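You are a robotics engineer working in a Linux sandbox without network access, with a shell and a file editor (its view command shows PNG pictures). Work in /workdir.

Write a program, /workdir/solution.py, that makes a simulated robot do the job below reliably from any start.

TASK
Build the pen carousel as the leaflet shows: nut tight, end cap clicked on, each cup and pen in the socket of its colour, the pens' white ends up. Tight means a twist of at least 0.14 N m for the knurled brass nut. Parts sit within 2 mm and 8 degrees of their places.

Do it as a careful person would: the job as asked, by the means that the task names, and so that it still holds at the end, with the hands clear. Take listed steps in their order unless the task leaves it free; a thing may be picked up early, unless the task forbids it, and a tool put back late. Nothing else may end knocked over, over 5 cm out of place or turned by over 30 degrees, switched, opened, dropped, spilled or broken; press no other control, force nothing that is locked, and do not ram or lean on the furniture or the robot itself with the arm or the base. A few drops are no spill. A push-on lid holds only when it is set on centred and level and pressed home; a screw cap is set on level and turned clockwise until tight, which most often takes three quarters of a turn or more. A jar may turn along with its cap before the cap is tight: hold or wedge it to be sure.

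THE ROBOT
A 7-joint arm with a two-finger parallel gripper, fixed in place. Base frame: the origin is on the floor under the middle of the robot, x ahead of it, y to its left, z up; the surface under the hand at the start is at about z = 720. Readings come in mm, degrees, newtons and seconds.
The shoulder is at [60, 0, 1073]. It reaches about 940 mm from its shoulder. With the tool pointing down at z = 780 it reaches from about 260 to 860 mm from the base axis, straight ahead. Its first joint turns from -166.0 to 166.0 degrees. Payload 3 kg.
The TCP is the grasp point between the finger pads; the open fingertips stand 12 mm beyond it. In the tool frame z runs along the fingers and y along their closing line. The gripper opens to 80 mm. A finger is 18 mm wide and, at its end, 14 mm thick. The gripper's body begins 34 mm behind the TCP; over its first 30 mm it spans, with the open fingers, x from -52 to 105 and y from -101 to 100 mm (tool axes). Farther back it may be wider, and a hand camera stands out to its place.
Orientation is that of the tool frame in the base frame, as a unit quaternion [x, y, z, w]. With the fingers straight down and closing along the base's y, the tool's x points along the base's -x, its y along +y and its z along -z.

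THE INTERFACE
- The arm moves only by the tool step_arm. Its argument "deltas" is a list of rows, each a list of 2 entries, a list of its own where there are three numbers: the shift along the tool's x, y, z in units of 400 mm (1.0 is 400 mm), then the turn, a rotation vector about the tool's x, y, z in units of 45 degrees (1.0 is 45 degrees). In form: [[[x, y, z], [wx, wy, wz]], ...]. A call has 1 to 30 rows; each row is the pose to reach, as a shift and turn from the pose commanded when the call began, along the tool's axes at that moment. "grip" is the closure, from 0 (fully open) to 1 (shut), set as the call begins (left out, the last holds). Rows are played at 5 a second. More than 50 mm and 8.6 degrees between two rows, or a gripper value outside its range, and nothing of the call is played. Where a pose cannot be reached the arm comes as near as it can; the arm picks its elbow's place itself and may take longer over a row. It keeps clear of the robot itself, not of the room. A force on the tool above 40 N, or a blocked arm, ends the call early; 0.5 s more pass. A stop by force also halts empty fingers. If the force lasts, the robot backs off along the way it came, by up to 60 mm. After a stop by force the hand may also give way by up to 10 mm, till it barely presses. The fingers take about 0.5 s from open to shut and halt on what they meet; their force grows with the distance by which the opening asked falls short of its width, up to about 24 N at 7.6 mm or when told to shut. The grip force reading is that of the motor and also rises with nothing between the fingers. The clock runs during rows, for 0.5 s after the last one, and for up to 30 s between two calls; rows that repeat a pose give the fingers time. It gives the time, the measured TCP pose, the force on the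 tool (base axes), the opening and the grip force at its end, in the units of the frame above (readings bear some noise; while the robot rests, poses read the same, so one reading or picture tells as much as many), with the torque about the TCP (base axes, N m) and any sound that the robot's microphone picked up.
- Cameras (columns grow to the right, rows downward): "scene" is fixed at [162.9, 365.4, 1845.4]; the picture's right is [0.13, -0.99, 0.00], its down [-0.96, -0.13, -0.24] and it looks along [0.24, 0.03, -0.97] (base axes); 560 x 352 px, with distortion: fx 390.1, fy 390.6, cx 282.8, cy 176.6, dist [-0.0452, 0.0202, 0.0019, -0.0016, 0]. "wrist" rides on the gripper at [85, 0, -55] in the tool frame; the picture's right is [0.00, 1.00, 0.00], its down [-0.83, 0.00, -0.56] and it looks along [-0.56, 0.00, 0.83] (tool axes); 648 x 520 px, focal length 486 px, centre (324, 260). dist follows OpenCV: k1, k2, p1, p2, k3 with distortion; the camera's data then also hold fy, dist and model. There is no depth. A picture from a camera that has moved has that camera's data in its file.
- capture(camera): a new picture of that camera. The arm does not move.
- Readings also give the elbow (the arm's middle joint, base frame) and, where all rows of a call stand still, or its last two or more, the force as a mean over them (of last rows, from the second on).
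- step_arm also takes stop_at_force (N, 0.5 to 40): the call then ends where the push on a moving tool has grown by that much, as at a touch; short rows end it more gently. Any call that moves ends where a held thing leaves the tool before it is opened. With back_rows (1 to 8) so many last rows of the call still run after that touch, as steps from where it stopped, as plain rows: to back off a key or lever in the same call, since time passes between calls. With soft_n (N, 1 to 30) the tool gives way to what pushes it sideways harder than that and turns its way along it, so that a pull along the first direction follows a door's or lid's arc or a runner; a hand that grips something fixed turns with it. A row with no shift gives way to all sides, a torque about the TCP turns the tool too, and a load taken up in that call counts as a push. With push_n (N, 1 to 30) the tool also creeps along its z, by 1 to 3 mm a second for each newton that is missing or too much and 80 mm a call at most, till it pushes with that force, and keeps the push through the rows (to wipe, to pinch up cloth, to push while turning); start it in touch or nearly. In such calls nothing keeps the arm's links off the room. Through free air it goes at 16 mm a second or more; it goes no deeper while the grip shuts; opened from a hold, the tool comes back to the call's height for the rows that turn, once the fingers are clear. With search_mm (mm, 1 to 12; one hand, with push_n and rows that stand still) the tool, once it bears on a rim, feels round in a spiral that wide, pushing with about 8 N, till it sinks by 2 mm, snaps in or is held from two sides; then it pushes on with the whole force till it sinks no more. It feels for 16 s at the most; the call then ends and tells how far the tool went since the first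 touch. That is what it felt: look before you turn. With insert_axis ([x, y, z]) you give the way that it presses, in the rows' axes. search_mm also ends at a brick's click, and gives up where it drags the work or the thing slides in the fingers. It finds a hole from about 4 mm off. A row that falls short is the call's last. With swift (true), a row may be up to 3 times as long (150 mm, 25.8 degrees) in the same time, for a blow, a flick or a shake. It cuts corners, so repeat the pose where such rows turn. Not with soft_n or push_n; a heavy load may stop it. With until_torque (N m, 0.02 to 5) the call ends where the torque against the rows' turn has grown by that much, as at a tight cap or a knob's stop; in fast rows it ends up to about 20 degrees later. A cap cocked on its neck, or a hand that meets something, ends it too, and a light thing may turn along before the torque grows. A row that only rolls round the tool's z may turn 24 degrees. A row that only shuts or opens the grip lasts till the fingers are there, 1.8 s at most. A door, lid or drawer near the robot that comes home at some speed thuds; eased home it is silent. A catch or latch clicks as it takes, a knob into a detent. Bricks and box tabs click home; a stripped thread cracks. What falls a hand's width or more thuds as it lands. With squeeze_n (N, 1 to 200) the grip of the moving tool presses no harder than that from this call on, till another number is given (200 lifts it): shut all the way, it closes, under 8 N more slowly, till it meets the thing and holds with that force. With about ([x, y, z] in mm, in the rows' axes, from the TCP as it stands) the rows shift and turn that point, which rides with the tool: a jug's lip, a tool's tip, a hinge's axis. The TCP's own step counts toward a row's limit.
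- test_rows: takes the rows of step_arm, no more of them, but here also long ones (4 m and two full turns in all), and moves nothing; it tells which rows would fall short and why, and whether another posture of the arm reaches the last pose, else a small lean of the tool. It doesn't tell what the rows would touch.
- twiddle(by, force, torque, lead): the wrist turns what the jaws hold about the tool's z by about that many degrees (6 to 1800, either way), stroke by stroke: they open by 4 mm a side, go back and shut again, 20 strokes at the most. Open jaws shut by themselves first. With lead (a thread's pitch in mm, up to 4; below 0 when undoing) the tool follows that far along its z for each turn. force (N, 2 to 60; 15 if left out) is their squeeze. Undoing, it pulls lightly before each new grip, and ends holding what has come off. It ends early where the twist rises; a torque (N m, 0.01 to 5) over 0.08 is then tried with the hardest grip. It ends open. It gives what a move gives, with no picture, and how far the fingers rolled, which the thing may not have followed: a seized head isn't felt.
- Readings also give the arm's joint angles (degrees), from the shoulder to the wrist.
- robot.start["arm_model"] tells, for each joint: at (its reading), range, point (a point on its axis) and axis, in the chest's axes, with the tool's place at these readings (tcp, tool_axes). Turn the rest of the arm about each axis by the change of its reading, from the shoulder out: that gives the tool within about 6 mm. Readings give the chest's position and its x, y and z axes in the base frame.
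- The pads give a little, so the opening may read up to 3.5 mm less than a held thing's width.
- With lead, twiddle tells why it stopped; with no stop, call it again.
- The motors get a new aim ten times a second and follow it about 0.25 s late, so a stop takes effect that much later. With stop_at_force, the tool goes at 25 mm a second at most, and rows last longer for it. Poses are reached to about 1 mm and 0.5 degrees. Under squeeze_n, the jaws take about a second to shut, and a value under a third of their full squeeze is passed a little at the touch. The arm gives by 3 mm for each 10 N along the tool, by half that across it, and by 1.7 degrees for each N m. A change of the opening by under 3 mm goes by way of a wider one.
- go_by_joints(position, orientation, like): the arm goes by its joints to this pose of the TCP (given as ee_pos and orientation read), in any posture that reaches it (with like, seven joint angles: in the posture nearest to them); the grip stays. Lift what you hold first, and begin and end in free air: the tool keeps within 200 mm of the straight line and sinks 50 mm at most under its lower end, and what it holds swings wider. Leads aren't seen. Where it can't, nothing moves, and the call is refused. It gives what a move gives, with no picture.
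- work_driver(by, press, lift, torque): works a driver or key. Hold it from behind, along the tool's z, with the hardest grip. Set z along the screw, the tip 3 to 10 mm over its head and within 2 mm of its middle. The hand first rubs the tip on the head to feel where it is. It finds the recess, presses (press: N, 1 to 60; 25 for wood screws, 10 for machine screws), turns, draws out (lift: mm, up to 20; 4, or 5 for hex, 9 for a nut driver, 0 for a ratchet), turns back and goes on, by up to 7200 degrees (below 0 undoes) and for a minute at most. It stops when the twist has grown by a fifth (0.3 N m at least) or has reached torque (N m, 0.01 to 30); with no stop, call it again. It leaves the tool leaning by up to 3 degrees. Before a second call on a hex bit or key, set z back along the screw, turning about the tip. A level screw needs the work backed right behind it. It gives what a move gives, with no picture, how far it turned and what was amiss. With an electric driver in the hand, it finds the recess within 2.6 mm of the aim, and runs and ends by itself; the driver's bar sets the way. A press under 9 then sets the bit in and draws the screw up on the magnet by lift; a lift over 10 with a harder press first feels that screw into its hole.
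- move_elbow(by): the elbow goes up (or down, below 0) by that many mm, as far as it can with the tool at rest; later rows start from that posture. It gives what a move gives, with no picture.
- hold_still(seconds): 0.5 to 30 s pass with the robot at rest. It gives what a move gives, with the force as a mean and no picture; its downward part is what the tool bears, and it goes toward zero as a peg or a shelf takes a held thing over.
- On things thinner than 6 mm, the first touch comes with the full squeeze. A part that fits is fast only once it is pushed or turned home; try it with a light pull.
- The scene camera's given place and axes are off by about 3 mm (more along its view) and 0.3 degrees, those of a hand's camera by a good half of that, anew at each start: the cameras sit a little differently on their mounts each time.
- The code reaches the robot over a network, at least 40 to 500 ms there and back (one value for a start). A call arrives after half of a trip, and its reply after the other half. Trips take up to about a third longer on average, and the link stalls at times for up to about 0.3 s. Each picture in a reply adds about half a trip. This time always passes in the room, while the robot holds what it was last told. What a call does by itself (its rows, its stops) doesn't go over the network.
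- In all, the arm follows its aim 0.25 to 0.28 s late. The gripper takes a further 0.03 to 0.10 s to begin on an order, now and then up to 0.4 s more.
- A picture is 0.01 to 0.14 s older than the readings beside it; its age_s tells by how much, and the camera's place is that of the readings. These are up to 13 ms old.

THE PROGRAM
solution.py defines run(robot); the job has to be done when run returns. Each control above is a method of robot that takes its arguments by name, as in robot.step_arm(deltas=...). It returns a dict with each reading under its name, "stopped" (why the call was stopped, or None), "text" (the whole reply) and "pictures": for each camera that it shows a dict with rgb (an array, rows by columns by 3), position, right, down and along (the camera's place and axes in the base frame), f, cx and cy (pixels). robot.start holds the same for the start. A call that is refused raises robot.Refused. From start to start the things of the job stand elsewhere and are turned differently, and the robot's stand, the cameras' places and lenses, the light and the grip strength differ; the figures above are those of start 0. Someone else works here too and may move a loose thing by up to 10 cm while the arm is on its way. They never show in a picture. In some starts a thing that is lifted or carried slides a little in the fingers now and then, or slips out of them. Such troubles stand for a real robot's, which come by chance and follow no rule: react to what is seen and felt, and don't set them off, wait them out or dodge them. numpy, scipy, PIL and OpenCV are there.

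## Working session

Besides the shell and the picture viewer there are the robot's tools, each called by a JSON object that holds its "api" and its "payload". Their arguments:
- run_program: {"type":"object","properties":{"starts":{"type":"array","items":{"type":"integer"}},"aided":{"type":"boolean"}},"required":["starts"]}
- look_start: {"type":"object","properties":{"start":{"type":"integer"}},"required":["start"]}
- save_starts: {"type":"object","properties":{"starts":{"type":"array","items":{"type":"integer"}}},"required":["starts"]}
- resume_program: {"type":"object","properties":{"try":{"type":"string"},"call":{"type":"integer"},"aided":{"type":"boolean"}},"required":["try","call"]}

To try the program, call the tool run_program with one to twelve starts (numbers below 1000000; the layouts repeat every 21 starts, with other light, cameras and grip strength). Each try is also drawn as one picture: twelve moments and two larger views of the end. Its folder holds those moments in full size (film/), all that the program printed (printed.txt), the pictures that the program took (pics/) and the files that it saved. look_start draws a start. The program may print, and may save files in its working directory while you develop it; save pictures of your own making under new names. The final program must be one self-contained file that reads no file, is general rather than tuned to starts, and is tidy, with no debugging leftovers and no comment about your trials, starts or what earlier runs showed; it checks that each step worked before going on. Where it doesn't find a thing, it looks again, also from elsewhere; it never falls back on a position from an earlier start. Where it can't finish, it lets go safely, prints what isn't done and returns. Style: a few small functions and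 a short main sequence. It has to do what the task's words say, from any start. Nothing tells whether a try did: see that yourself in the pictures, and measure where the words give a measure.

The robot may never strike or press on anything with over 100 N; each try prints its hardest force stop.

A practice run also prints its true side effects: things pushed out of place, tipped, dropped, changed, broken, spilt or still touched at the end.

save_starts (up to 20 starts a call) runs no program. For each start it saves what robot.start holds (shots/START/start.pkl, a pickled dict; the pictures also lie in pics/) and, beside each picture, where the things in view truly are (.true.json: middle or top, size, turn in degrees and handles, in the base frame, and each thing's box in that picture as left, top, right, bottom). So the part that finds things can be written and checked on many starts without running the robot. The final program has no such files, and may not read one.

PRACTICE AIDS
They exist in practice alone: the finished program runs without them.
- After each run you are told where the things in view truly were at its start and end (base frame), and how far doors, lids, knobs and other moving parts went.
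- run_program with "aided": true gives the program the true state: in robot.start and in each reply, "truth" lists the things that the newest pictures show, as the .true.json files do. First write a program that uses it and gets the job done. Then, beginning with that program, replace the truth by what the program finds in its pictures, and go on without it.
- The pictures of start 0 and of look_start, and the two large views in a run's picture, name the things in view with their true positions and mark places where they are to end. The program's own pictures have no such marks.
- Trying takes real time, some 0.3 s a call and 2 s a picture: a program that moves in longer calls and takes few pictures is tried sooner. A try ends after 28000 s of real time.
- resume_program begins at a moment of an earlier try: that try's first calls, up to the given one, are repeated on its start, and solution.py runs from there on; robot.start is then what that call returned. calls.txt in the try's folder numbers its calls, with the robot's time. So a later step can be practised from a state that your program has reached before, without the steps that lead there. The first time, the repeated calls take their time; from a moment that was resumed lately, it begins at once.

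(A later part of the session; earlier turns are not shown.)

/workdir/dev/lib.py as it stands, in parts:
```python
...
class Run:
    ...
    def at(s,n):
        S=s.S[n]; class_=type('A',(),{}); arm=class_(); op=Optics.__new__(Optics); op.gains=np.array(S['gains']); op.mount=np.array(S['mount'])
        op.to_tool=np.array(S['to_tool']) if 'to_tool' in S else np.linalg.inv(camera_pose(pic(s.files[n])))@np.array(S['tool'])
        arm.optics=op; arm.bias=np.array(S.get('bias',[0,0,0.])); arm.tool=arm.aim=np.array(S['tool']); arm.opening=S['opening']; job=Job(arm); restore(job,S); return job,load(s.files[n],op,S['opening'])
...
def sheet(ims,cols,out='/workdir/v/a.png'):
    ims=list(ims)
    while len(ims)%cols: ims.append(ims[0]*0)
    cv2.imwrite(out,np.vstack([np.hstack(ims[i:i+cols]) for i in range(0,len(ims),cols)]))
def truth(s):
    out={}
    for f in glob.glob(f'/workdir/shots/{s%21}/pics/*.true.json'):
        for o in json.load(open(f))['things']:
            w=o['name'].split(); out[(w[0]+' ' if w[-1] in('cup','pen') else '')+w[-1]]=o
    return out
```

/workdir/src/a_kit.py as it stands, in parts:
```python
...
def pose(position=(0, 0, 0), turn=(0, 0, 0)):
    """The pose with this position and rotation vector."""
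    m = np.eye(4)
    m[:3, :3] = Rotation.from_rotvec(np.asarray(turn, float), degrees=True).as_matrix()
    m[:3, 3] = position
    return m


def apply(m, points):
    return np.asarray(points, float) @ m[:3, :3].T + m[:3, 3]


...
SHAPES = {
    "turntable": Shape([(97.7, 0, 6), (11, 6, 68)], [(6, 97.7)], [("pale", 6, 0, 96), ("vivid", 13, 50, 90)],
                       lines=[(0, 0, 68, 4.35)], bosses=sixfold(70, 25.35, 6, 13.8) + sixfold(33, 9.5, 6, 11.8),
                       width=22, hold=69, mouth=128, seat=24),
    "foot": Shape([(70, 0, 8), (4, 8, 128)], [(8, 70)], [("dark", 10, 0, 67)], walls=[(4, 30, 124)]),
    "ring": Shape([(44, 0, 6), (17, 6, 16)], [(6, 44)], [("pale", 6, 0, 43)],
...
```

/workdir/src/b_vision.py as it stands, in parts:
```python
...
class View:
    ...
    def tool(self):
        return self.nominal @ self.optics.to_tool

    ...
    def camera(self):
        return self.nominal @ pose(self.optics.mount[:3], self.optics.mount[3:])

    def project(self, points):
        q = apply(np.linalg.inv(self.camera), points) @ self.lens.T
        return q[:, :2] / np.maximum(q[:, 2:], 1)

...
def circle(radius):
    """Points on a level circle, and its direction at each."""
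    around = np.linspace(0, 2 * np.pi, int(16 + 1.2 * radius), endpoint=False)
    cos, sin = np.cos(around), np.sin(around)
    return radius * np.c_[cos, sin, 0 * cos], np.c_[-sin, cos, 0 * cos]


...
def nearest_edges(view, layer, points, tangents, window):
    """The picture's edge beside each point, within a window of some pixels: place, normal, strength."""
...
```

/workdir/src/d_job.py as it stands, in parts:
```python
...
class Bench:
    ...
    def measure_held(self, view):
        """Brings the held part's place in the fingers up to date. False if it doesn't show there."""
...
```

```bash
cd /workdir && for s in 1 6; do n=$(grep -n "> press_cap" runs/016_start$s/log.txt | head -1 | cut -d: -f1); sed -n "$((n-9)),$((n+16))p" runs/016_start$s/log.txt | cut -c1-230; done; cat dev/fake.py
```

```text
 230   . step2  [441.0, 503.6, 869.2] F[0.5, 0.3, -0.3] w17.1 j9 
 231   PIC
 231   < measure_held  = True in_tool [-1.95  0.03 15.35] axis [-0.7 -0.1] [0.81, 0.81]
 231   < measure_carousel  = True turntable[439.8 503.7 744. ]-144.1 [0.9, 0.91]
 232   . step3 {'stop_at_force': 7} [440.2, 503.0, 867.2] F[0.0, -0.7, -0.3] w17.1 j9 
 233   . step15 {'stop_at_force': 7} [439.9, 504.2, 856.7] F[-1.7, 2.2, -0.2] w17.1 j9 
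 234    . step7 {'stop_at_force': 5} [439.4, 504.2, 854.2] F[0.0, 2.5, 3.6] w17.1 j9 
 234   < lower  = True  
 234  < insert  = None  
 234  > press_cap  t=542
 235   . step8 {'push_n': 6, 'insert_axis': [0.01, -0.0, 1.0]} [439.5, 504.3, 854.1] F[-1.3, 1.6, 6.3] w17.1 j9 
 236   . step8 {'push_n': 12, 'insert_axis': [0.01, 0.01, 1.0]} [439.5, 504.9, 852.8] F[-4.7, -0.6, 14.2] w17.1 j9 heard: snap
 237   . step8 {'push_n': 18, 'insert_axis': [0.01, 0.01, 1.0]} [439.5, 504.9, 852.8] F[-5.1, 0.5, 16.9] w17.1 j9 
 238   . step8 {'push_n': 24, 'insert_axis': [0.01, 0.0, 1.0]} [439.6, 504.9, 852.7] F[-5.6, -1.3, 24.1] w17.1 j9 
 239   . step8 {'push_n': 30, 'insert_axis': [0.01, 0.0, 1.0]} [439.6, 505.0, 852.6] F[-7.6, -3.7, 30.8] w17.1 j9 
 239  < press_cap  = None  
 240  . step1 {'grip': 0.65} [439.6, 504.9, 852.5] F[0.2, 0.1, -0.6] w28.2 j9 
 240  > withdraw  cap[439.2 506.1 836.8]20.8 t=555
 241   . step4  [440.3, 504.2, 896.5] F[-0.3, -0.4, 0.0] w28.2 j10 
 241  < withdraw cap[439.8 503.7 836. ]20.8 = None  
 242   PIC
 242   < measure_carousel  = True turntable[440.  503.9 744. ]-144.1 [0.92, 0.92]
 242  < check cap[440.  503.9 836. ]20.8 = False  [0.37]
 242 < fit cap[440.  503.9 836. ]20.8 = None  
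 242 > fit  red cup[498.9 252.9 720. ]0.0 t=556
 242  > pick  red cup[498.9 252.9 720. ]0.0 t=556
 225   . step2  [389.6, 365.0, 869.4] F[0.7, 0.7, -0.3] w17.0 j-12 
 226   PIC
 226   < measure_held  = True in_tool [-1.4  -0.05 15.39] axis [-0.5  0.3] [0.76, 0.76]
 226   < measure_carousel  = True turntable[390.7 365.6 744. ]-135.3 [0.87, 0.89]
 227   . step3 {'stop_at_force': 7} [389.8, 365.8, 866.7] F[-0.5, 0.8, -0.3] w17.0 j-12 
 228   . step15 {'stop_at_force': 7} [390.6, 365.9, 856.8] F[2.7, 0.3, -0.6] w17.0 j-12 
 229    . step7 {'stop_at_force': 5} [390.6, 366.2, 854.4] F[1.6, -0.7, -0.2] w17.0 j-12 stopped in row 7: touch
 229   < lower  = True  
 229  < insert  = None  
 229  > press_cap  t=561
 230   . step8 {'push_n': 6, 'insert_axis': [0.0, -0.01, 1.0]} [390.5, 366.2, 854.3] F[2.8, 1.1, 2.3] w17.0 j-12 
 231   . step8 {'push_n': 12, 'insert_axis': [0.0, -0.01, 1.0]} [391.0, 366.1, 853.0] F[0.2, -4.3, 11.5] w17.0 j-12 heard: snap
 232   . step8 {'push_n': 18, 'insert_axis': [0.01, -0.01, 1.0]} [391.0, 366.2, 852.9] F[-0.8, -5.9, 16.2] w17.0 j-12 
 233   . step8 {'push_n': 24, 'insert_axis': [0.01, -0.01, 1.0]} [391.4, 366.1, 848.6] F[-0.1, -7.9, 24.4] w17.1 j-12 
 234   . step8 {'push_n': 30, 'insert_axis': [0.01, -0.01, 1.0]} [391.3, 366.1, 848.5] F[-1.0, -6.6, 29.7] w17.0 j-12 
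 234  < press_cap  = None  
 235  . step1 {'grip': 0.65} [391.0, 366.3, 849.6] F[0.1, 0.2, -0.6] w28.2 j-12 heard: pop
 235  > withdraw  cap[392.3 365.7 832.9]29.4 t=575
 236   . step4  [390.5, 366.3, 897.4] F[0.1, -0.4, -0.3] w28.2 j-12 
 236  < withdraw cap[390.7 365.6 836. ]29.4 = None  
 237   PIC
 237   < measure_carousel  = True turntable[391.  365.5 744. ]-135.3 [0.9, 0.91]
 237  < check cap[391.  365.5 836. ]29.4 = True  [0.47]
 237 < fit cap[391.  365.5 836. ]29.4 = None  
 237 > fit  red cup[532.3   8.4 720. ]0.0 t=577
 237  > pick  red cup[532.3   8.4 720. ]0.0 t=577
from lib import *
import time
RGB=dict(red=(170,25,25),orange=(210,90,15),yellow=(200,160,15),green=(25,110,40),blue=(25,60,150),purple=(80,35,130))
W_=(225,225,220)
def tubes(p):
    k=p.kind; c=RGB.get(p.colour)
    if k=='foot': return [(0,0,70,0,0,8,(60,60,62)),(0,0,4,0,8,128,(30,30,30))]
    if k=='bearing': return [(0,0,22,18,0,10,(170,170,170)),(0,0,18,9,0,9.8,(40,40,40)),(0,0,9,4.5,0,10,(170,170,170))]
    if k=='turntable':
        L=[(0,0,97.7,4.4,0,6,W_),(0,0,11.5,4.4,6,68,W_)]
        for i,n in enumerate(COLOURS):
            h=heading(60*i); c=RGB[n]; L+=[(70*h[0],70*h[1],25.4,23.3,6,13.8,c),(70*h[0],70*h[1],23.3,0,6,6.3,tuple(.8*np.array(c))),(33*h[0],33*h[1],9.5,6.6,6,11.8,c)]
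        return L
    if k=='ring': return [(0,0,44,12,0,6,W_),(0,0,17,12,6,16,W_)]+[(*(33*heading(60*i))[:2],6.6,0,5,6.05,(70,50,40)) for i in range(6)]
    if k=='cup': return [(0,0,22,20,0,42,c),(0,0,20,0,0,2,c)]
    if k=='nut': return [(0,0,14,4.5,0,14,(210,170,50))]
    if k=='collar': return [(0,0,15,4.5,0,9,(130,130,132))]
    if k=='sleeve': return [(0,0,17,13.1,0,46,(200,160,115))]
    if k=='cap': return [(0,0,9,0,0,14,(25,25,27)),(0,0,8.1,0,14,15.3,(55,55,57))]
    if k=='pen': return [(0,0,6,0,0,125,c),(0,0,5.5,0,125,134,W_)]
class Fake:
    class Refused(Exception): pass
    def __init__(s,layout,seed=0):
        s.rng=np.random.default_rng(seed); s.parts=[]; s.clock=0; s.n=0; s.pics=0
        for n,m in layout['parts'].items():
            w=n.split(); s.parts.append(Part(w[-1],w[0] if len(w)>1 else '',np.array(m)))
        s.leaf=np.array(layout['leaflet']); s.block=np.array(layout['block']); s.bs=layout['bs']
        s.cmd=tool_pose((300,300,1054),0); s.tool=s.cmd; s.w=80; s.held=None; s.mount=pose((.5,2,-1),(.1,-.1,.1)); s.start=s.reply(); s.start['pictures']=s.capture('wrist')['pictures']; s.hook=None
    def reply(s,stop=None,text=''):
        s.n+=1
        return dict(clock=s.clock,ee_pos=(s.tool[:3,3]+(.6,-.4,0)).round(1).tolist(),orientation=Rotation.from_matrix(s.tool[:3,:3]).as_quat().round(4).tolist(),gripper_width=s.w,elbow=[60,0,1390],gripper_force=0,stopped=stop,text=text,ft_force=[0,0,0],ft_torque=[0,0,0],**{'joint angles':[0]*7,'mean force':[0,0,0]})
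    def get(s,k): return [p for p in s.parts if p.kind==k][0]
    def test_rows(s,deltas): return {'would fall short':None,'text':'','stopped':None}
    def hold_still(s,seconds): s.clock+=seconds; return s.reply()
    def twiddle(s,by,force,torque,lead):
        n=s.get('nut'); d=min(n.place[2]-821,by/360*1.25); n.pose=raised(n.pose,-d); s.tool=s.cmd=raised(s.cmd,-d); s.clock+=55; s.held=None; s.w=36
        return s.reply(text='rose to the torque' if n.place[2]<821.01 else '')
    def floor(s,p):
        f=s.get('foot'); d=np.linalg.norm((p.place-f.place)[:2])
        if d<80: return 829 if p.kind=='nut' else TABLE+p.shape.seat
        return p.rest
    def step_arm(s,deltas,grip=None,stop_at_force=None,push_n=None,**kw):
        assert 1<=len(deltas)<=30; prev=np.eye(4); stop=None; text=''
        if grip is not None:
            w=80*(1-grip)
            if s.held and w>s.w+1:
                p=s.held; s.held=None; p.pose=pose((*p.place[:2],s.floor(p)),angle_of(p.pose[:,0])*Z)
            if not s.held:
                for p in s.parts:
                    q=apply(np.linalg.inv(p.pose),s.tool[:3,3])
                    if p.kind!='foot' and w<p.shape.width<=s.w+1 and np.hypot(*q[:2])<7 and p.shape.ledge<q[2]-11<p.shape.height-2:
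                        s.held=p; s.inn=np.linalg.inv(s.tool)@p.pose; s.inn[1,3]=0; s.w=p.shape.width-.8; break
                else: s.w=w
        base=s.cmd
        for sh,tu in deltas:
            m=pose(np.array(sh)*400,np.array(tu)*45); d=np.linalg.inv(prev)@m; prev=m
            if np.linalg.norm(m[:3,3]-(m@np.linalg.inv(d))[:3,3])>50 or Rotation.from_matrix(d[:3,:3]).magnitude()>np.radians(8.6): raise s.Refused('long row')
            s.cmd=base@m; s.clock+=.2
            if stretch(s.cmd)>719: print('FAKE stretched')
            if s.held:
                s.held.pose=s.cmd@s.inn; under=s.floor(s.held)-s.held.place[2]
                if under>.3 and stop_at_force: s.cmd=raised(s.cmd,under); stop="on the row's line"; break
        if push_n: text='click'
        s.clock+=.7; s.tool=pose(s.rng.normal(0,.2,3))@s.cmd
        if s.held: s.held.pose=s.tool@s.inn
        if s.hook: s.hook(s)
        return s.reply(stop,text)
    def capture(s,camera):
        s.pics+=1; N=s.tool@CAMT; C=N@s.mount; H,W=520,648; f=485.8
        u,v=np.meshgrid(np.arange(W,dtype=np.float32),np.arange(H,dtype=np.float32)); D=np.dstack([(u-324)/f,(v-260)/f,u*0+1])@C[:3,:3].T.astype(np.float32); o=C[:3,3]
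        T=(TABLE-o[2])/np.minimum(D[...,2],-1e-3); P=o+T[...,None]*D; img=(np.array([130,101,77.])*(1+.04*np.sin(P[...,:1]/4))).astype(np.float32); Ci=np.linalg.inv(C); L=np.array([.3,.2,.93])
        def roi(m,lo,hi):
            q=apply(Ci@m,box_points((lo,hi)))
            if q[:,2].max()<5: return
            uv=f*q[:,:2]/np.maximum(q[:,2:],5)+[324,260]; a=np.clip(uv.min(0),0,[W,H]).astype(int); b=np.clip(uv.max(0)+2,0,[W,H]).astype(int)
            if (b>a).all(): sl=np.s_[a[1]:b[1],a[0]:b[0]]; return sl,apply(np.linalg.inv(m),o),D[sl]@m[:3,:3]
        def put(sl,t,ok,n,m,c):
            ok=ok&(t>0)&(t<T[sl]); T[sl][ok]=t[ok]; n=np.broadcast_to(n,t.shape+(3,))[ok]@m[:3,:3].T; img[sl][ok]=np.array(c)*(.55+.45*(n@L))[:,None]
        def box(m,lo,hi,c):
            r=roi(m,lo,hi)
            if r: sl,e,d=r; a=(np.array(lo)-e)/d; b=(np.array(hi)-e)/d; t0=np.minimum(a,b); t=t0.max(2); put(sl,t,t<np.maximum(a,b).min(2),-np.sign(d)*(t0==t[...,None]),m,c)
        with np.errstate(all='ignore'):
          for p in s.parts:
            for x,y,ro,ri,z0,z1,c in tubes(p):
                m=p.pose@pose((x,y,0)); r=roi(m,(-ro,-ro,z0),(ro,ro,z1))
                if not r: continue
                sl,e,d=r
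                for z,sg in((z0,-1),(z1,1)):
                    t=(z-e[2])/d[...,2]; rr=np.hypot(e[0]+t*d[...,0],e[1]+t*d[...,1]); put(sl,t,(rr<ro)&(rr>=ri),sg*Z,m,c)
                A=(d[...,:2]**2).sum(2); B=d[...,:2]@e[:2]
                for R,sg in((ro,-1),(ri,1)):
                    if R: t=(-B+sg*np.sqrt(B*B-A*(e[:2]@e[:2]-R*R)))/A; q=e+t[...,None]*d; put(sl,t,(q[...,2]>z0)&(q[...,2]<z1),-sg*q*(1,1,0)/R,m,c)
          for lo,hi in finger_boxes(s.w): box(s.tool,lo,hi,(50,50,50))
          box(s.block,(-s.bs[0],-s.bs[1],0),(*s.bs,36),(215,175,120)); box(s.leaf@pose(turn=28*Y),(0,-210,0),(2,210,297),(290,290,290))
        img=cv2.GaussianBlur(img,(0,0),.6)+s.rng.normal(0,1.5,img.shape)
        return dict(stopped=None,text='',pictures={'wrist':dict(rgb=np.clip(img,0,255).astype(np.uint8),position=N[:3,3].tolist(),right=N[:3,0].tolist(),down=N[:3,1].tolist(),along=N[:3,2].tolist(),f=f,cx=324,cy=260)})
def layout0():
    t=truth(0); P={n:pose((*o['centre'][:2],728 if 'pen' in n else 720),(o['yaw']+90)*Z) for n,o in t.items()}
    for n,xy in {'nut':(525.7,426.2),'cap':(455.3,447.6),'purple cup':(49,694),'purple pen':(631,452)}.items(): P[n]=pose((*xy,728 if 'pen' in n else 720))
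    c,sz,a=cv2.minAreaRect(np.array([m[:2,3] for n,m in P.items() if 'pen' in n],np.float32))
    return dict(parts=P,leaflet=pose((601,655,720),55*Z),block=pose((*c,720),a*Z),bs=np.array(sz)/2+24)
```

```bash
cd /workdir/dev && cat > t10.py <<'E'
from lib import *
r=Run('016_start6'); ims=[]
for n in (839,848,850):
    n=[k for k in sorted(r.S) if k>=n][0]
    job,v=r.at(n); p=[q for q in job.parts if q.name=='purple pen'][0]
    if job.held: p.pose=v.tool@job.in_tool; job.measure_held(v)
    for zc,k in ((122,5),(10,12)):
        c=v.project(apply(p.pose,[(0,0,zc)]))[0]; size=440
        M=np.array([[k,0,size/2-k*c[0]],[0,k,size/2-k*c[1]]]); im=cv2.warpAffine(np.ascontiguousarray(v.raw[...,::-1]),M,(size,size),flags=cv2.INTER_CUBIC)
        im=np.clip(im*1.5,0,255).astype(np.uint8)
        for z,rad in ((135,6),(123,6),(0,6),(10,6),(20,6)):
            for q in v.project(apply(p.pose,circle(rad)[0]+z*Z)): cv2.circle(im,tuple(np.round((k*(q-c)+size/2)*16).astype(int)),14,(0,255,0),-1,cv2.LINE_AA,4)
        ims.append(im)
sheet(ims[0::2]+ims[1::2],3)
E
OMP_NUM_THREADS=1 python t10.py
```

```text
(no output)
```

View /workdir/v/a.png

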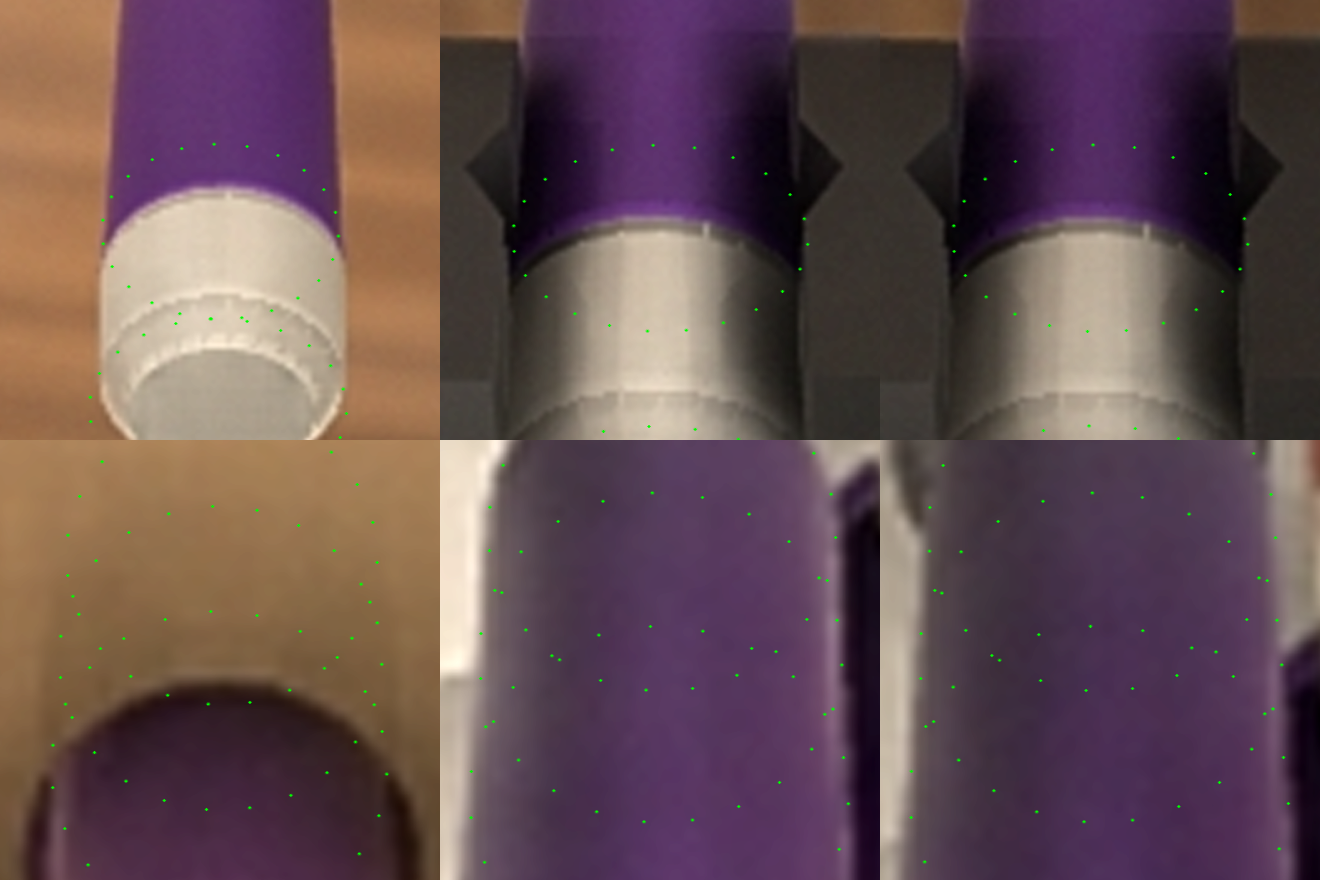

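```bash
cd /workdir/dev && cat > t10.py <<'E'
from lib import *
import re
print(truth(0)['red pen'])
ims=[]
S=SHAPES['pen']; S.body=[(6,0,133.4),(4.3,133.4,135)]; S.rims=[(134,5.5)]; 
for name in ('016_start1','016_start3','016_start6','016_start9'):
    r=Run(name); last=None
    for n in sorted(r.S):
        if r.S[n]['held'] and 'pen' in r.S[n]['held'] and r.S[n]['held']!=last:
            last=r.S[n]['held']; job,v=r.at(n); p=job.held; p.pose=v.tool@job.in_tool
            out=[]
            for z,rad,w in ((0,6,9),(126.2,6,9),(80,6,14)):
                P=apply(p.pose,circle(rad)[0]+z*Z); T=circle(rad)[1]@p.pose[:3,:3].T; e=v.camera[:3,3]-P.mean(0); e[2]=0; k=np.argsort(-(P-P.mean(0))@e)[:3]
                px,ac,st=nearest_edges(v,v.image,P[k],T[k],w); out.append((px-v.project(P[k]))[:,1].mean().round(1))
            print(name,n,last,job.in_tool[:3,3].round(1),np.degrees(job.in_tool[:2,2]).round(1),out,v.optics.mount.round(2))
            if len(ims)<6:
                c=v.project(apply(p.pose,[(0,0,30)]))[0]; size=440;k=3
                M=np.array([[k,0,size/2-k*c[0]],[0,k,size/2-k*c[1]]]); im=cv2.warpAffine(np.ascontiguousarray(v.raw[...,::-1]),M,(size,size),flags=cv2.INTER_CUBIC)
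                for z,rad in ((0,6),(80,6)):
                    for q in v.project(apply(p.pose,circle(rad)[0]+z*Z)): cv2.circle(im,tuple(np.round((k*(q-c)+size/2)*16).astype(int)),14,(0,255,0),-1,cv2.LINE_AA,4)
                ims.append(im)
sheet(ims,3)
E
OMP_NUM_THREADS=1 python t10.py; cd ..; grep -A14 "< take.*pen.*True" runs/016_start6/log.txt | grep "step" | cut -c1-170 | head -40
```

```text
{'name': 'red felt pen', 'centre': [643.0, 384.0, 795.0], 'size': [12.0, 12.0, 135.0], 'yaw': -34.0, 'tilt': 0, 'foot_top_z': [728.0, 863.0], 'box': [294, 91, 300, 110]}
016_start1 419 red pen [ -0.7   0.2 128.6] [ 0.2 -0.1] [np.float64(-0.9), np.float64(-2.3), np.float64(-5.0)] [ 1.78 -0.61  0.06  0.03  0.02 -0.02]
016_start1 443 orange pen [  0.2  -0.  128.7] [-0.2  0. ] [np.float64(-2.4), np.float64(-5.2), np.float64(-5.0)] [ 1.78 -0.61  0.06  0.03  0.02 -0.02]
016_start1 467 yellow pen [  0.3   0.1 127.5] [-0.1 -0. ] [np.float64(-0.4), np.float64(-1.0), np.float64(1.7)] [ 1.78 -0.61  0.06  0.03  0.02 -0.02]
016_start1 491 green pen [  0.8   0.3 128.4] [-0.2 -0.2] [np.float64(-1.4), np.float64(-1.7), np.float64(-2.5)] [ 1.78 -0.61  0.06  0.03  0.02 -0.02]
016_start1 697 purple pen [ -0.5  -0.3 127.3] [-0.2  0.2] [np.float64(-0.4), np.float64(0.4), np.float64(4.2)] [ 1.78 -0.61  0.06  0.03  0.02 -0.02]
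016_start3 403 red pen [ -1.3  -0.3 128.8] [0.2 0.1] [np.float64(-1.7), np.float64(-4.0), np.float64(0.4)] [-1.35  1.97 -0.16 -0.11  0.07 -0.07]
016_start3 427 orange pen [ -0.2   0.8 127.8] [ 0.1 -0.3] [np.float64(-3.6), np.float64(-4.1), np.float64(-5.1)] [-1.35  1.97 -0.16 -0.11  0.07 -0.07]
016_start3 451 yellow pen [  0.3  -0.  128.3] [0. 0.] [np.float64(0.7), np.float64(-1.2), np.float64(3.6)] [-1.35  1.97 -0.16 -0.11  0.07 -0.07]
016_start3 475 green pen [  0.3  -0.4 128.2] [0.  0.2] [np.float64(1.0), np.float64(1.3), np.float64(-3.5)] [-1.35  1.97 -0.16 -0.11  0.07 -0.07]
016_start6 463 red pen [ -0.5   0.2 128. ] [ 0.2 -0.1] [np.float64(-0.0), np.float64(-2.4), np.float64(-3.8)] [ 0.63  0.02 -1.15  0.02  0.12  0.21]
016_start6 644 yellow pen [  0.1   0.2 128.3] [ 0.1 -0.1] [np.float64(0.7), np.float64(-1.7), np.float64(0.2)] [ 0.63  0.02 -1.15  0.02  0.12  0.21]
016_start6 668 green pen [ -1.2   0.1 128.2] [ 0.4 -0. ] [np.float64(0.2), np.float64(-5.3), np.float64(-4.3)] [ 0.63  0.02 -1.15  0.02  0.12  0.21]
016_start6 848 purple pen [  0.4   0.2 128.8] [ 0.1 -0.1] [np.float64(1.4), np.float64(3.9), np.float64(4.0)] [ 0.63  0.02 -1.15  0.02  0.12  0.21]
016_start9 489 red pen [  1.1   0.1 127.7] [-0.1 -0. ] [np.float64(-2.7), np.float64(-4.5), np.float64(-5.7)] [ 0.13 -0.05  0.69  0.01  0.25  0.05]
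016_start9 513 orange pen [  0.7   0.3 128.4] [-0.1 -0.1] [np.float64(-1.9), np.float64(-6.0), np.float64(-2.5)] [ 0.13 -0.05  0.69  0.01  0.25  0.05]
016_start9 693 green pen [ -0.6   0.2 127.9] [ 0.  -0.1] [np.float64(-2.3), np.float64(-4.3), np.float64(-0.4)] [ 0.13 -0.05  0.69  0.01  0.25  0.05]
016_start9 873 purple pen [ -0.5  -0.  127.7] [0.1 0. ] [np.float64(1.3), np.float64(1.1), np.float64(2.2)] [ 0.13 -0.05  0.69  0.01  0.25  0.05]
 460   . step6  [617.6, 248.0, 1010.2] F[0.1, 0.5, 0.0] w11.0 j-22 
 461   . step9  [368.9, 342.8, 1010.6] F[0.5, 0.1, 0.4] w11.0 j-12 
 462   . step4  [367.9, 342.2, 950.1] F[0.5, -1.2, 0.5] w11.0 j-12 
 464   . step3  [368.7, 343.3, 936.1] F[-0.1, 0.6, -0.2] w11.0 j-12 
 641   . step6  [594.6, 202.6, 1011.1] F[-0.3, 0.8, -0.5] w11.4 j-18 
 642   . step8  [424.8, 357.8, 1010.3] F[-0.3, 0.1, -0.1] w11.4 j-5 
 643   . step4  [425.2, 357.3, 950.5] F[-0.1, 0.0, 0.4] w11.4 j-5 
 645   . step3  [423.6, 357.8, 936.3] F[-0.8, -0.6, -0.5] w11.4 j-4 
 665   . step7  [640.7, 293.1, 1032.2] F[0.6, -0.1, -0.3] w11.1 j-13 
 666   . step10  [415.0, 388.6, 1030.1] F[-0.1, 0.1, -0.2] w11.1 j0 
 667   . step4  [415.4, 388.9, 950.6] F[0.5, 0.7, 0.2] w11.1 j1 
 669   . step3  [415.4, 388.9, 936.1] F[0.2, -0.4, -0.3] w11.1 j1 
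 845   . step7  [596.0, 312.6, 1030.7] F[0.2, 0.1, 0.4] w11.2 j-13 
 846   . step11  [359.8, 376.2, 1031.3] F[-0.2, -0.1, -0.1] w11.2 j-0 
 847   . step4  [360.3, 374.1, 950.9] F[-0.1, 0.1, -0.9] w11.2 j0 
 849   . step3  [359.6, 374.9, 937.8] F[0.3, -0.2, -0.2] w11.2 j1 
```

View /workdir/v/a.png

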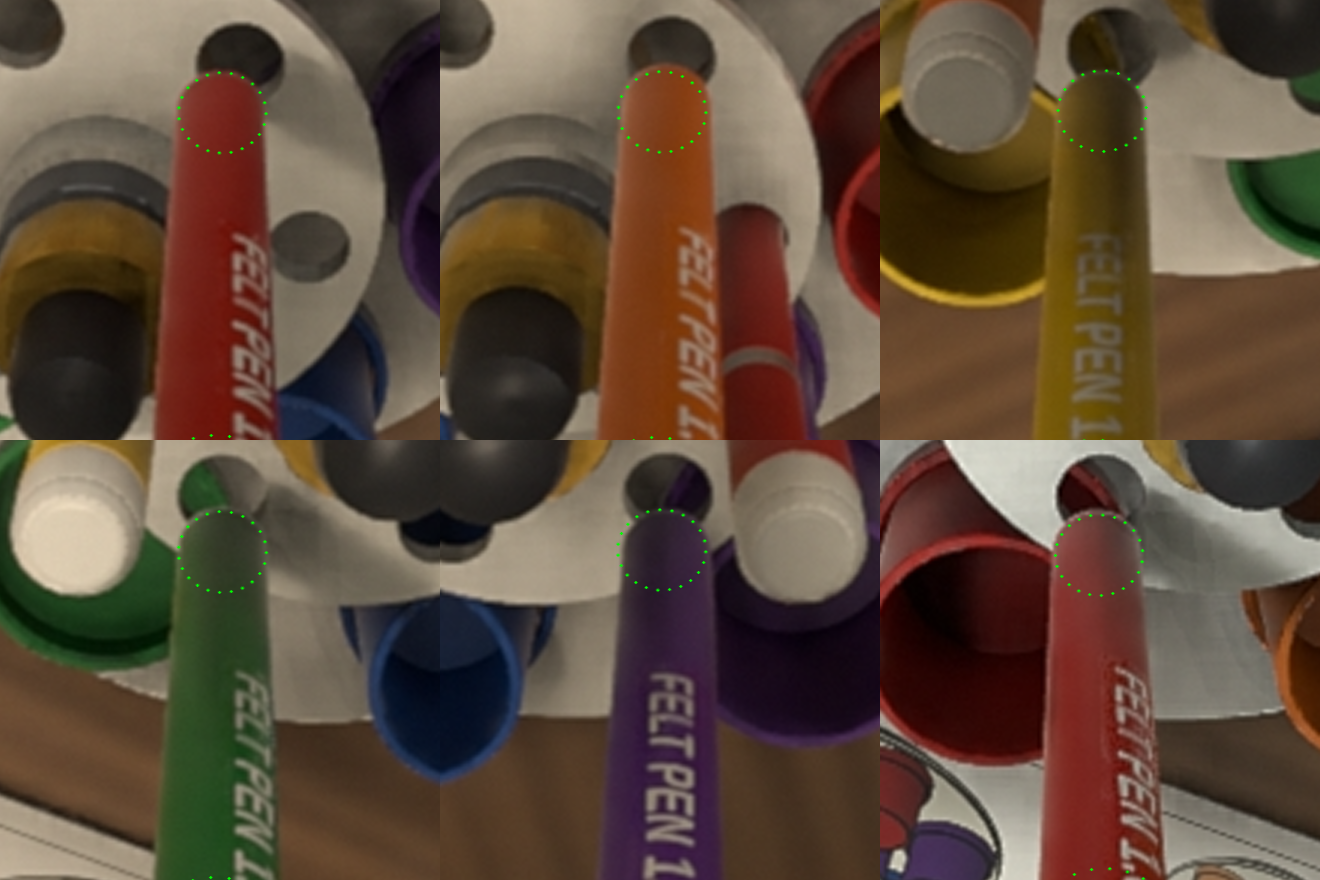

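```bash
cd /workdir && for s in 1 3 6 9; do grep -h "< check" runs/016_start$s/log.txt | sed -E 's/.*check ([a-z ]+)\[.*= (\w+) +\[(.*)\]/\1:\3/' | tr '\n' ' '; echo; done; grep -h -A3 "> tighten" runs/016_start1/log.txt | cut -c1-200; grep -h "twid" runs/016_start*/log.txt | cut -c1-420; grep -c "search_mm" runs/016*/log.txt; grep -h -B3 -A3 search_mm runs/016*/log.txt | cut -c1-220 | head -60
```

```text
bearing:0.96 turntable:0.89 sleeve:0.82 ring:0.9 collar:0.66 nut:0.59 cap:0.37 red cup:0.85 orange cup:0.85 yellow cup:0.89 blue cup:0.87 purple cup:0.85 red pen:0.75 orange pen:0.76 yellow pen:0.69 green pen:0.7 purple pen:0.79 
bearing:0.97 turntable:0.9 sleeve:0.84 ring:0.91 collar:0.77 nut:0.71 cap:0.38 red cup:0.84 orange cup:0.86 yellow cup:0.88 green cup:0.79 blue cup:0.84 purple cup:0.82 red pen:0.72 orange pen:0.83 yellow pen:0.84 green pen:0.73 
bearing:0.96 turntable:0.9 sleeve:0.64 ring:0.9 collar:0.57 nut:0.84 cap:0.47 red cup:0.86 orange cup:0.85 yellow cup:0.84 green cup:0.82 purple cup:0.84 red pen:0.75 yellow pen:0.74 green pen:0.69 purple pen:0.73 
bearing:0.9 turntable:0.91 sleeve:0.85 ring:0.89 collar:0.81 nut:0.68 cap:0.42 red cup:0.82 orange cup:0.85 yellow cup:0.9 green cup:0.81 blue cup:0.85 purple cup:0.89 red pen:0.83 orange pen:0.82 green pen:0.73 purple pen:0.79 
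 205  > tighten  nut[440.1 504.8 830. ]36.1 t=343
 206   . step3  [438.9, 504.8, 868.8] F[-0.3, 1.3, -0.5] w37.5 j-4 
 207   . step12  [440.1, 504.8, 869.7] F[0.5, 0.4, 0.9] w37.5 j11 
 208   . step3  [439.4, 505.6, 844.4] F[0.1, -0.2, 0.2] w37.5 j11 
 209   . twid0 {'by': 1800, 'force': 15, 'torque': 0.18, 'lead': 1.25} [440.0, 505.1, 840.4] F[0.7, 0.0, -0.5] w42.7 j-12 fingers rolled: 1070.0|strokes: 7
 210   . twid0 {'by': 1800, 'force': 15, 'torque': 0.18, 'lead': 1.25} [439.5, 504.9, 837.2] F[0.3, 1.4, -0.6] w42.7 j-13 fingers rolled: 900.0|strokes: 6
 211   . twid0 {'by': 1800, 'force': 15, 'torque': 0.18, 'lead': 1.25} [439.0, 504.3, 836.8] F[0.5, 0.7, -0.5] w43.0 j15 fingers rolled: 205.0|strokes: 4|stopped: the twist at the wrist rose to the torque asked for
 210   . twid0 {'by': 1800, 'force': 15, 'torque': 0.18, 'lead': 1.25} [476.8, 512.3, 841.4] F[0.1, 0.5, 0.1] w42.3 j-14 fingers rolled: 1070.0|strokes: 7
 211   . twid0 {'by': 1800, 'force': 15, 'torque': 0.18, 'lead': 1.25} [478.2, 512.6, 839.2] F[1.5, -0.7, 0.0] w42.9 j-14 fingers rolled: 900.0|strokes: 6
 212   . twid0 {'by': 1800, 'force': 15, 'torque': 0.18, 'lead': 1.25} [477.4, 512.5, 839.0] F[0.4, 0.1, 0.3] w42.0 j-1 fingers rolled: 134.0|strokes: 3|stopped: the twist at the wrist rose to the torque asked for
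 204   . twid0 {'by': 1800, 'force': 15, 'torque': 0.18, 'lead': 1.25} [391.3, 365.4, 839.9] F[0.2, 0.1, 0.9] w42.1 j-36 fingers rolled: 1080.0|strokes: 7
 205   . twid0 {'by': 1800, 'force': 15, 'torque': 0.18, 'lead': 1.25} [391.5, 366.3, 838.1] F[-0.1, 0.3, -0.2] w42.8 j-33 fingers rolled: 900.0|strokes: 6
 206   . twid0 {'by': 1800, 'force': 15, 'torque': 0.18, 'lead': 1.25} [391.5, 366.1, 837.3] F[0.2, 0.2, -0.7] w41.8 j-13 fingers rolled: 135.0|strokes: 3|stopped: the twist at the wrist rose to the torque asked for
 271   . twid0 {'by': 1800, 'force': 15, 'torque': 0.18, 'lead': 1.25} [515.5, 258.1, 841.0] F[-0.9, 0.0, -1.0] w42.7 j-34 fingers rolled: 1080.0|strokes: 7
 272   . twid0 {'by': 1800, 'force': 15, 'torque': 0.18, 'lead': 1.25} [515.5, 257.9, 838.5] F[-0.7, 0.4, -0.3] w43.1 j-34 fingers rolled: 900.0|strokes: 6
 273   . twid0 {'by': 1800, 'force': 15, 'torque': 0.18, 'lead': 1.25} [516.3, 257.7, 837.3] F[0.2, 0.2, 0.2] w42.0 j-16 fingers rolled: 135.0|strokes: 3|stopped: the twist at the wrist rose to the torque asked for
runs/016_start1/log.txt:0
runs/016_start3/log.txt:0
runs/016_start6/log.txt:1
runs/016_start9/log.txt:1
 300   < measure_carousel  = True turntable[390.6 366.1 744. ]-135.0 [0.87, 0.87]
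 301   . step3 {'stop_at_force': 7} [409.5, 299.4, 801.0] F[0.3, -0.7, -0.7] w43.0 j-20 
 302   . step15 {'stop_at_force': 7} [410.1, 299.2, 795.9] F[-0.8, -0.4, 1.4] w43.0 j-19 stopped in row 13: touch
 303   . step2 {'push_n': 8, 'insert_axis': [-0.01, -0.0, 1.0], 'search_mm': 3} [410.2, 298.6, 789.5] F[-0.1, 0.1, 1.0] w43.0 j-18 the tool went since the first touch: [0.1, -0.3, -6.0]|stopped in row 2: it sank and bear
 304    . step1 {'stop_at_force': 5} [410.2, 298.6, 789.5] F[0.7, 0.0, 0.9] w43.0 j-18 
 304   < lower  = True  
 304  < insert  = None  
--
 491   < measure_carousel  = True turntable[515.7 258.2 744. ]172.4 [0.9, 0.9]
 492   . step4 {'stop_at_force': 7} [484.8, 263.3, 934.2] F[0.0, -0.1, 0.4] w11.3 j9 
 493   . step15 {'stop_at_force': 7} [484.8, 262.3, 929.1] F[-0.2, 0.0, -0.7] w11.3 j9 stopped in row 11: touch
 494   . step2 {'push_n': 8, 'insert_axis': [0.02, -0.0, 1.0], 'search_mm': 3} [487.6, 262.9, 877.9] F[-0.3, 1.7, 8.9] w11.5 j9 the tool went since the first touch: [2.3, 0.1, -0.3]
 495    . step2 {'stop_at_force': 5} [488.1, 263.0, 878.0] F[-1.7, 0.8, 10.8] w11.5 j9 
 495   < lower  = True  
 495  < insert  = None  
```

```bash
cd /workdir && grep -n "identify\|calibrate\|survey" runs/016_start9/log.txt | head -12 | cut -c1-200; cat dev/t2.py; cat dev/tf.py; cat runs/016_start9/printed.txt | head
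```

```text
1:   0 > survey  t=0
15:  13  < identify  = []  
30:  26  < identify  = [collar]  
51:  46  < identify  = [collar]  
70:  64  < identify  = []  
98:  90    < identify  = []  [0.88, 0.03, -0.02, 0.0]
115: 105  < calibrate  = None  [0.89, 0.9, 0.91, 0.87]
116: 105 < survey  = None [ 0.13 -0.05  0.69  0.01  0.25  0.05] bias [0.28 0.65 0.48] cam [ 85.08  -0.04 -54.95] 
153: 127  < identify  = []  
761: 461    < identify  = []  
780: 474    < identify  = []  
887: 535    < identify  = []  
from lib import *
for name in sys.argv[1:]:
    r=Run(name); ns=sorted(r.files)[:12]; job,_=r.at(sorted(r.files)[13]); op=job.arm.optics; op.mount=np.zeros(6); vs=[load(r.files[n],op) for n in ns]; t=truth(int(name.split('start')[1])); job.solids={}
    pens=job.of_kind('pen'); miss=job.identify(vs,pens)
    print(name,[p.name for p in miss],[(p.colour,(p.place[:2]-t[p.name]['centre'][:2]).round(1)) for p in pens if p.name in t and p.pose is not None])
    S=np.array([s for v in vs for s in v.sighted[pens[0]]]); d=np.linalg.norm(S[:,None,1:]-S[:,1:],axis=2)<7; tot=d@S[:,0]**3; out=[]
    for k in range(9):
        i=tot.argmax(); out.append('%.2f/%.2f'%(tot[i],S[d[i],0].max())); tot[np.linalg.norm(S[:,1:]-S[i,1:],axis=1)<12]=0
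    print(out)
from fake import *
exec(open('/workdir/src/z_dev.py').read())
os.makedirs('/tmp/f0',exist_ok=True); os.chdir('/tmp/f0')
r=Fake(layout0()); run(r); print(r.pics)
for p in r.parts: print(p.name,(p.place-r.get('foot').place).round(1),end='; ')
bearing: it slipped out of the fingers
yellow pen: can't get hold of the yellow pen
yellow pen: can't get hold of the yellow pen
blue pen: can't get hold of the blue pen
blue pen: can't get hold of the blue pen
calls 884 clock 1670.6 cpu 322
```

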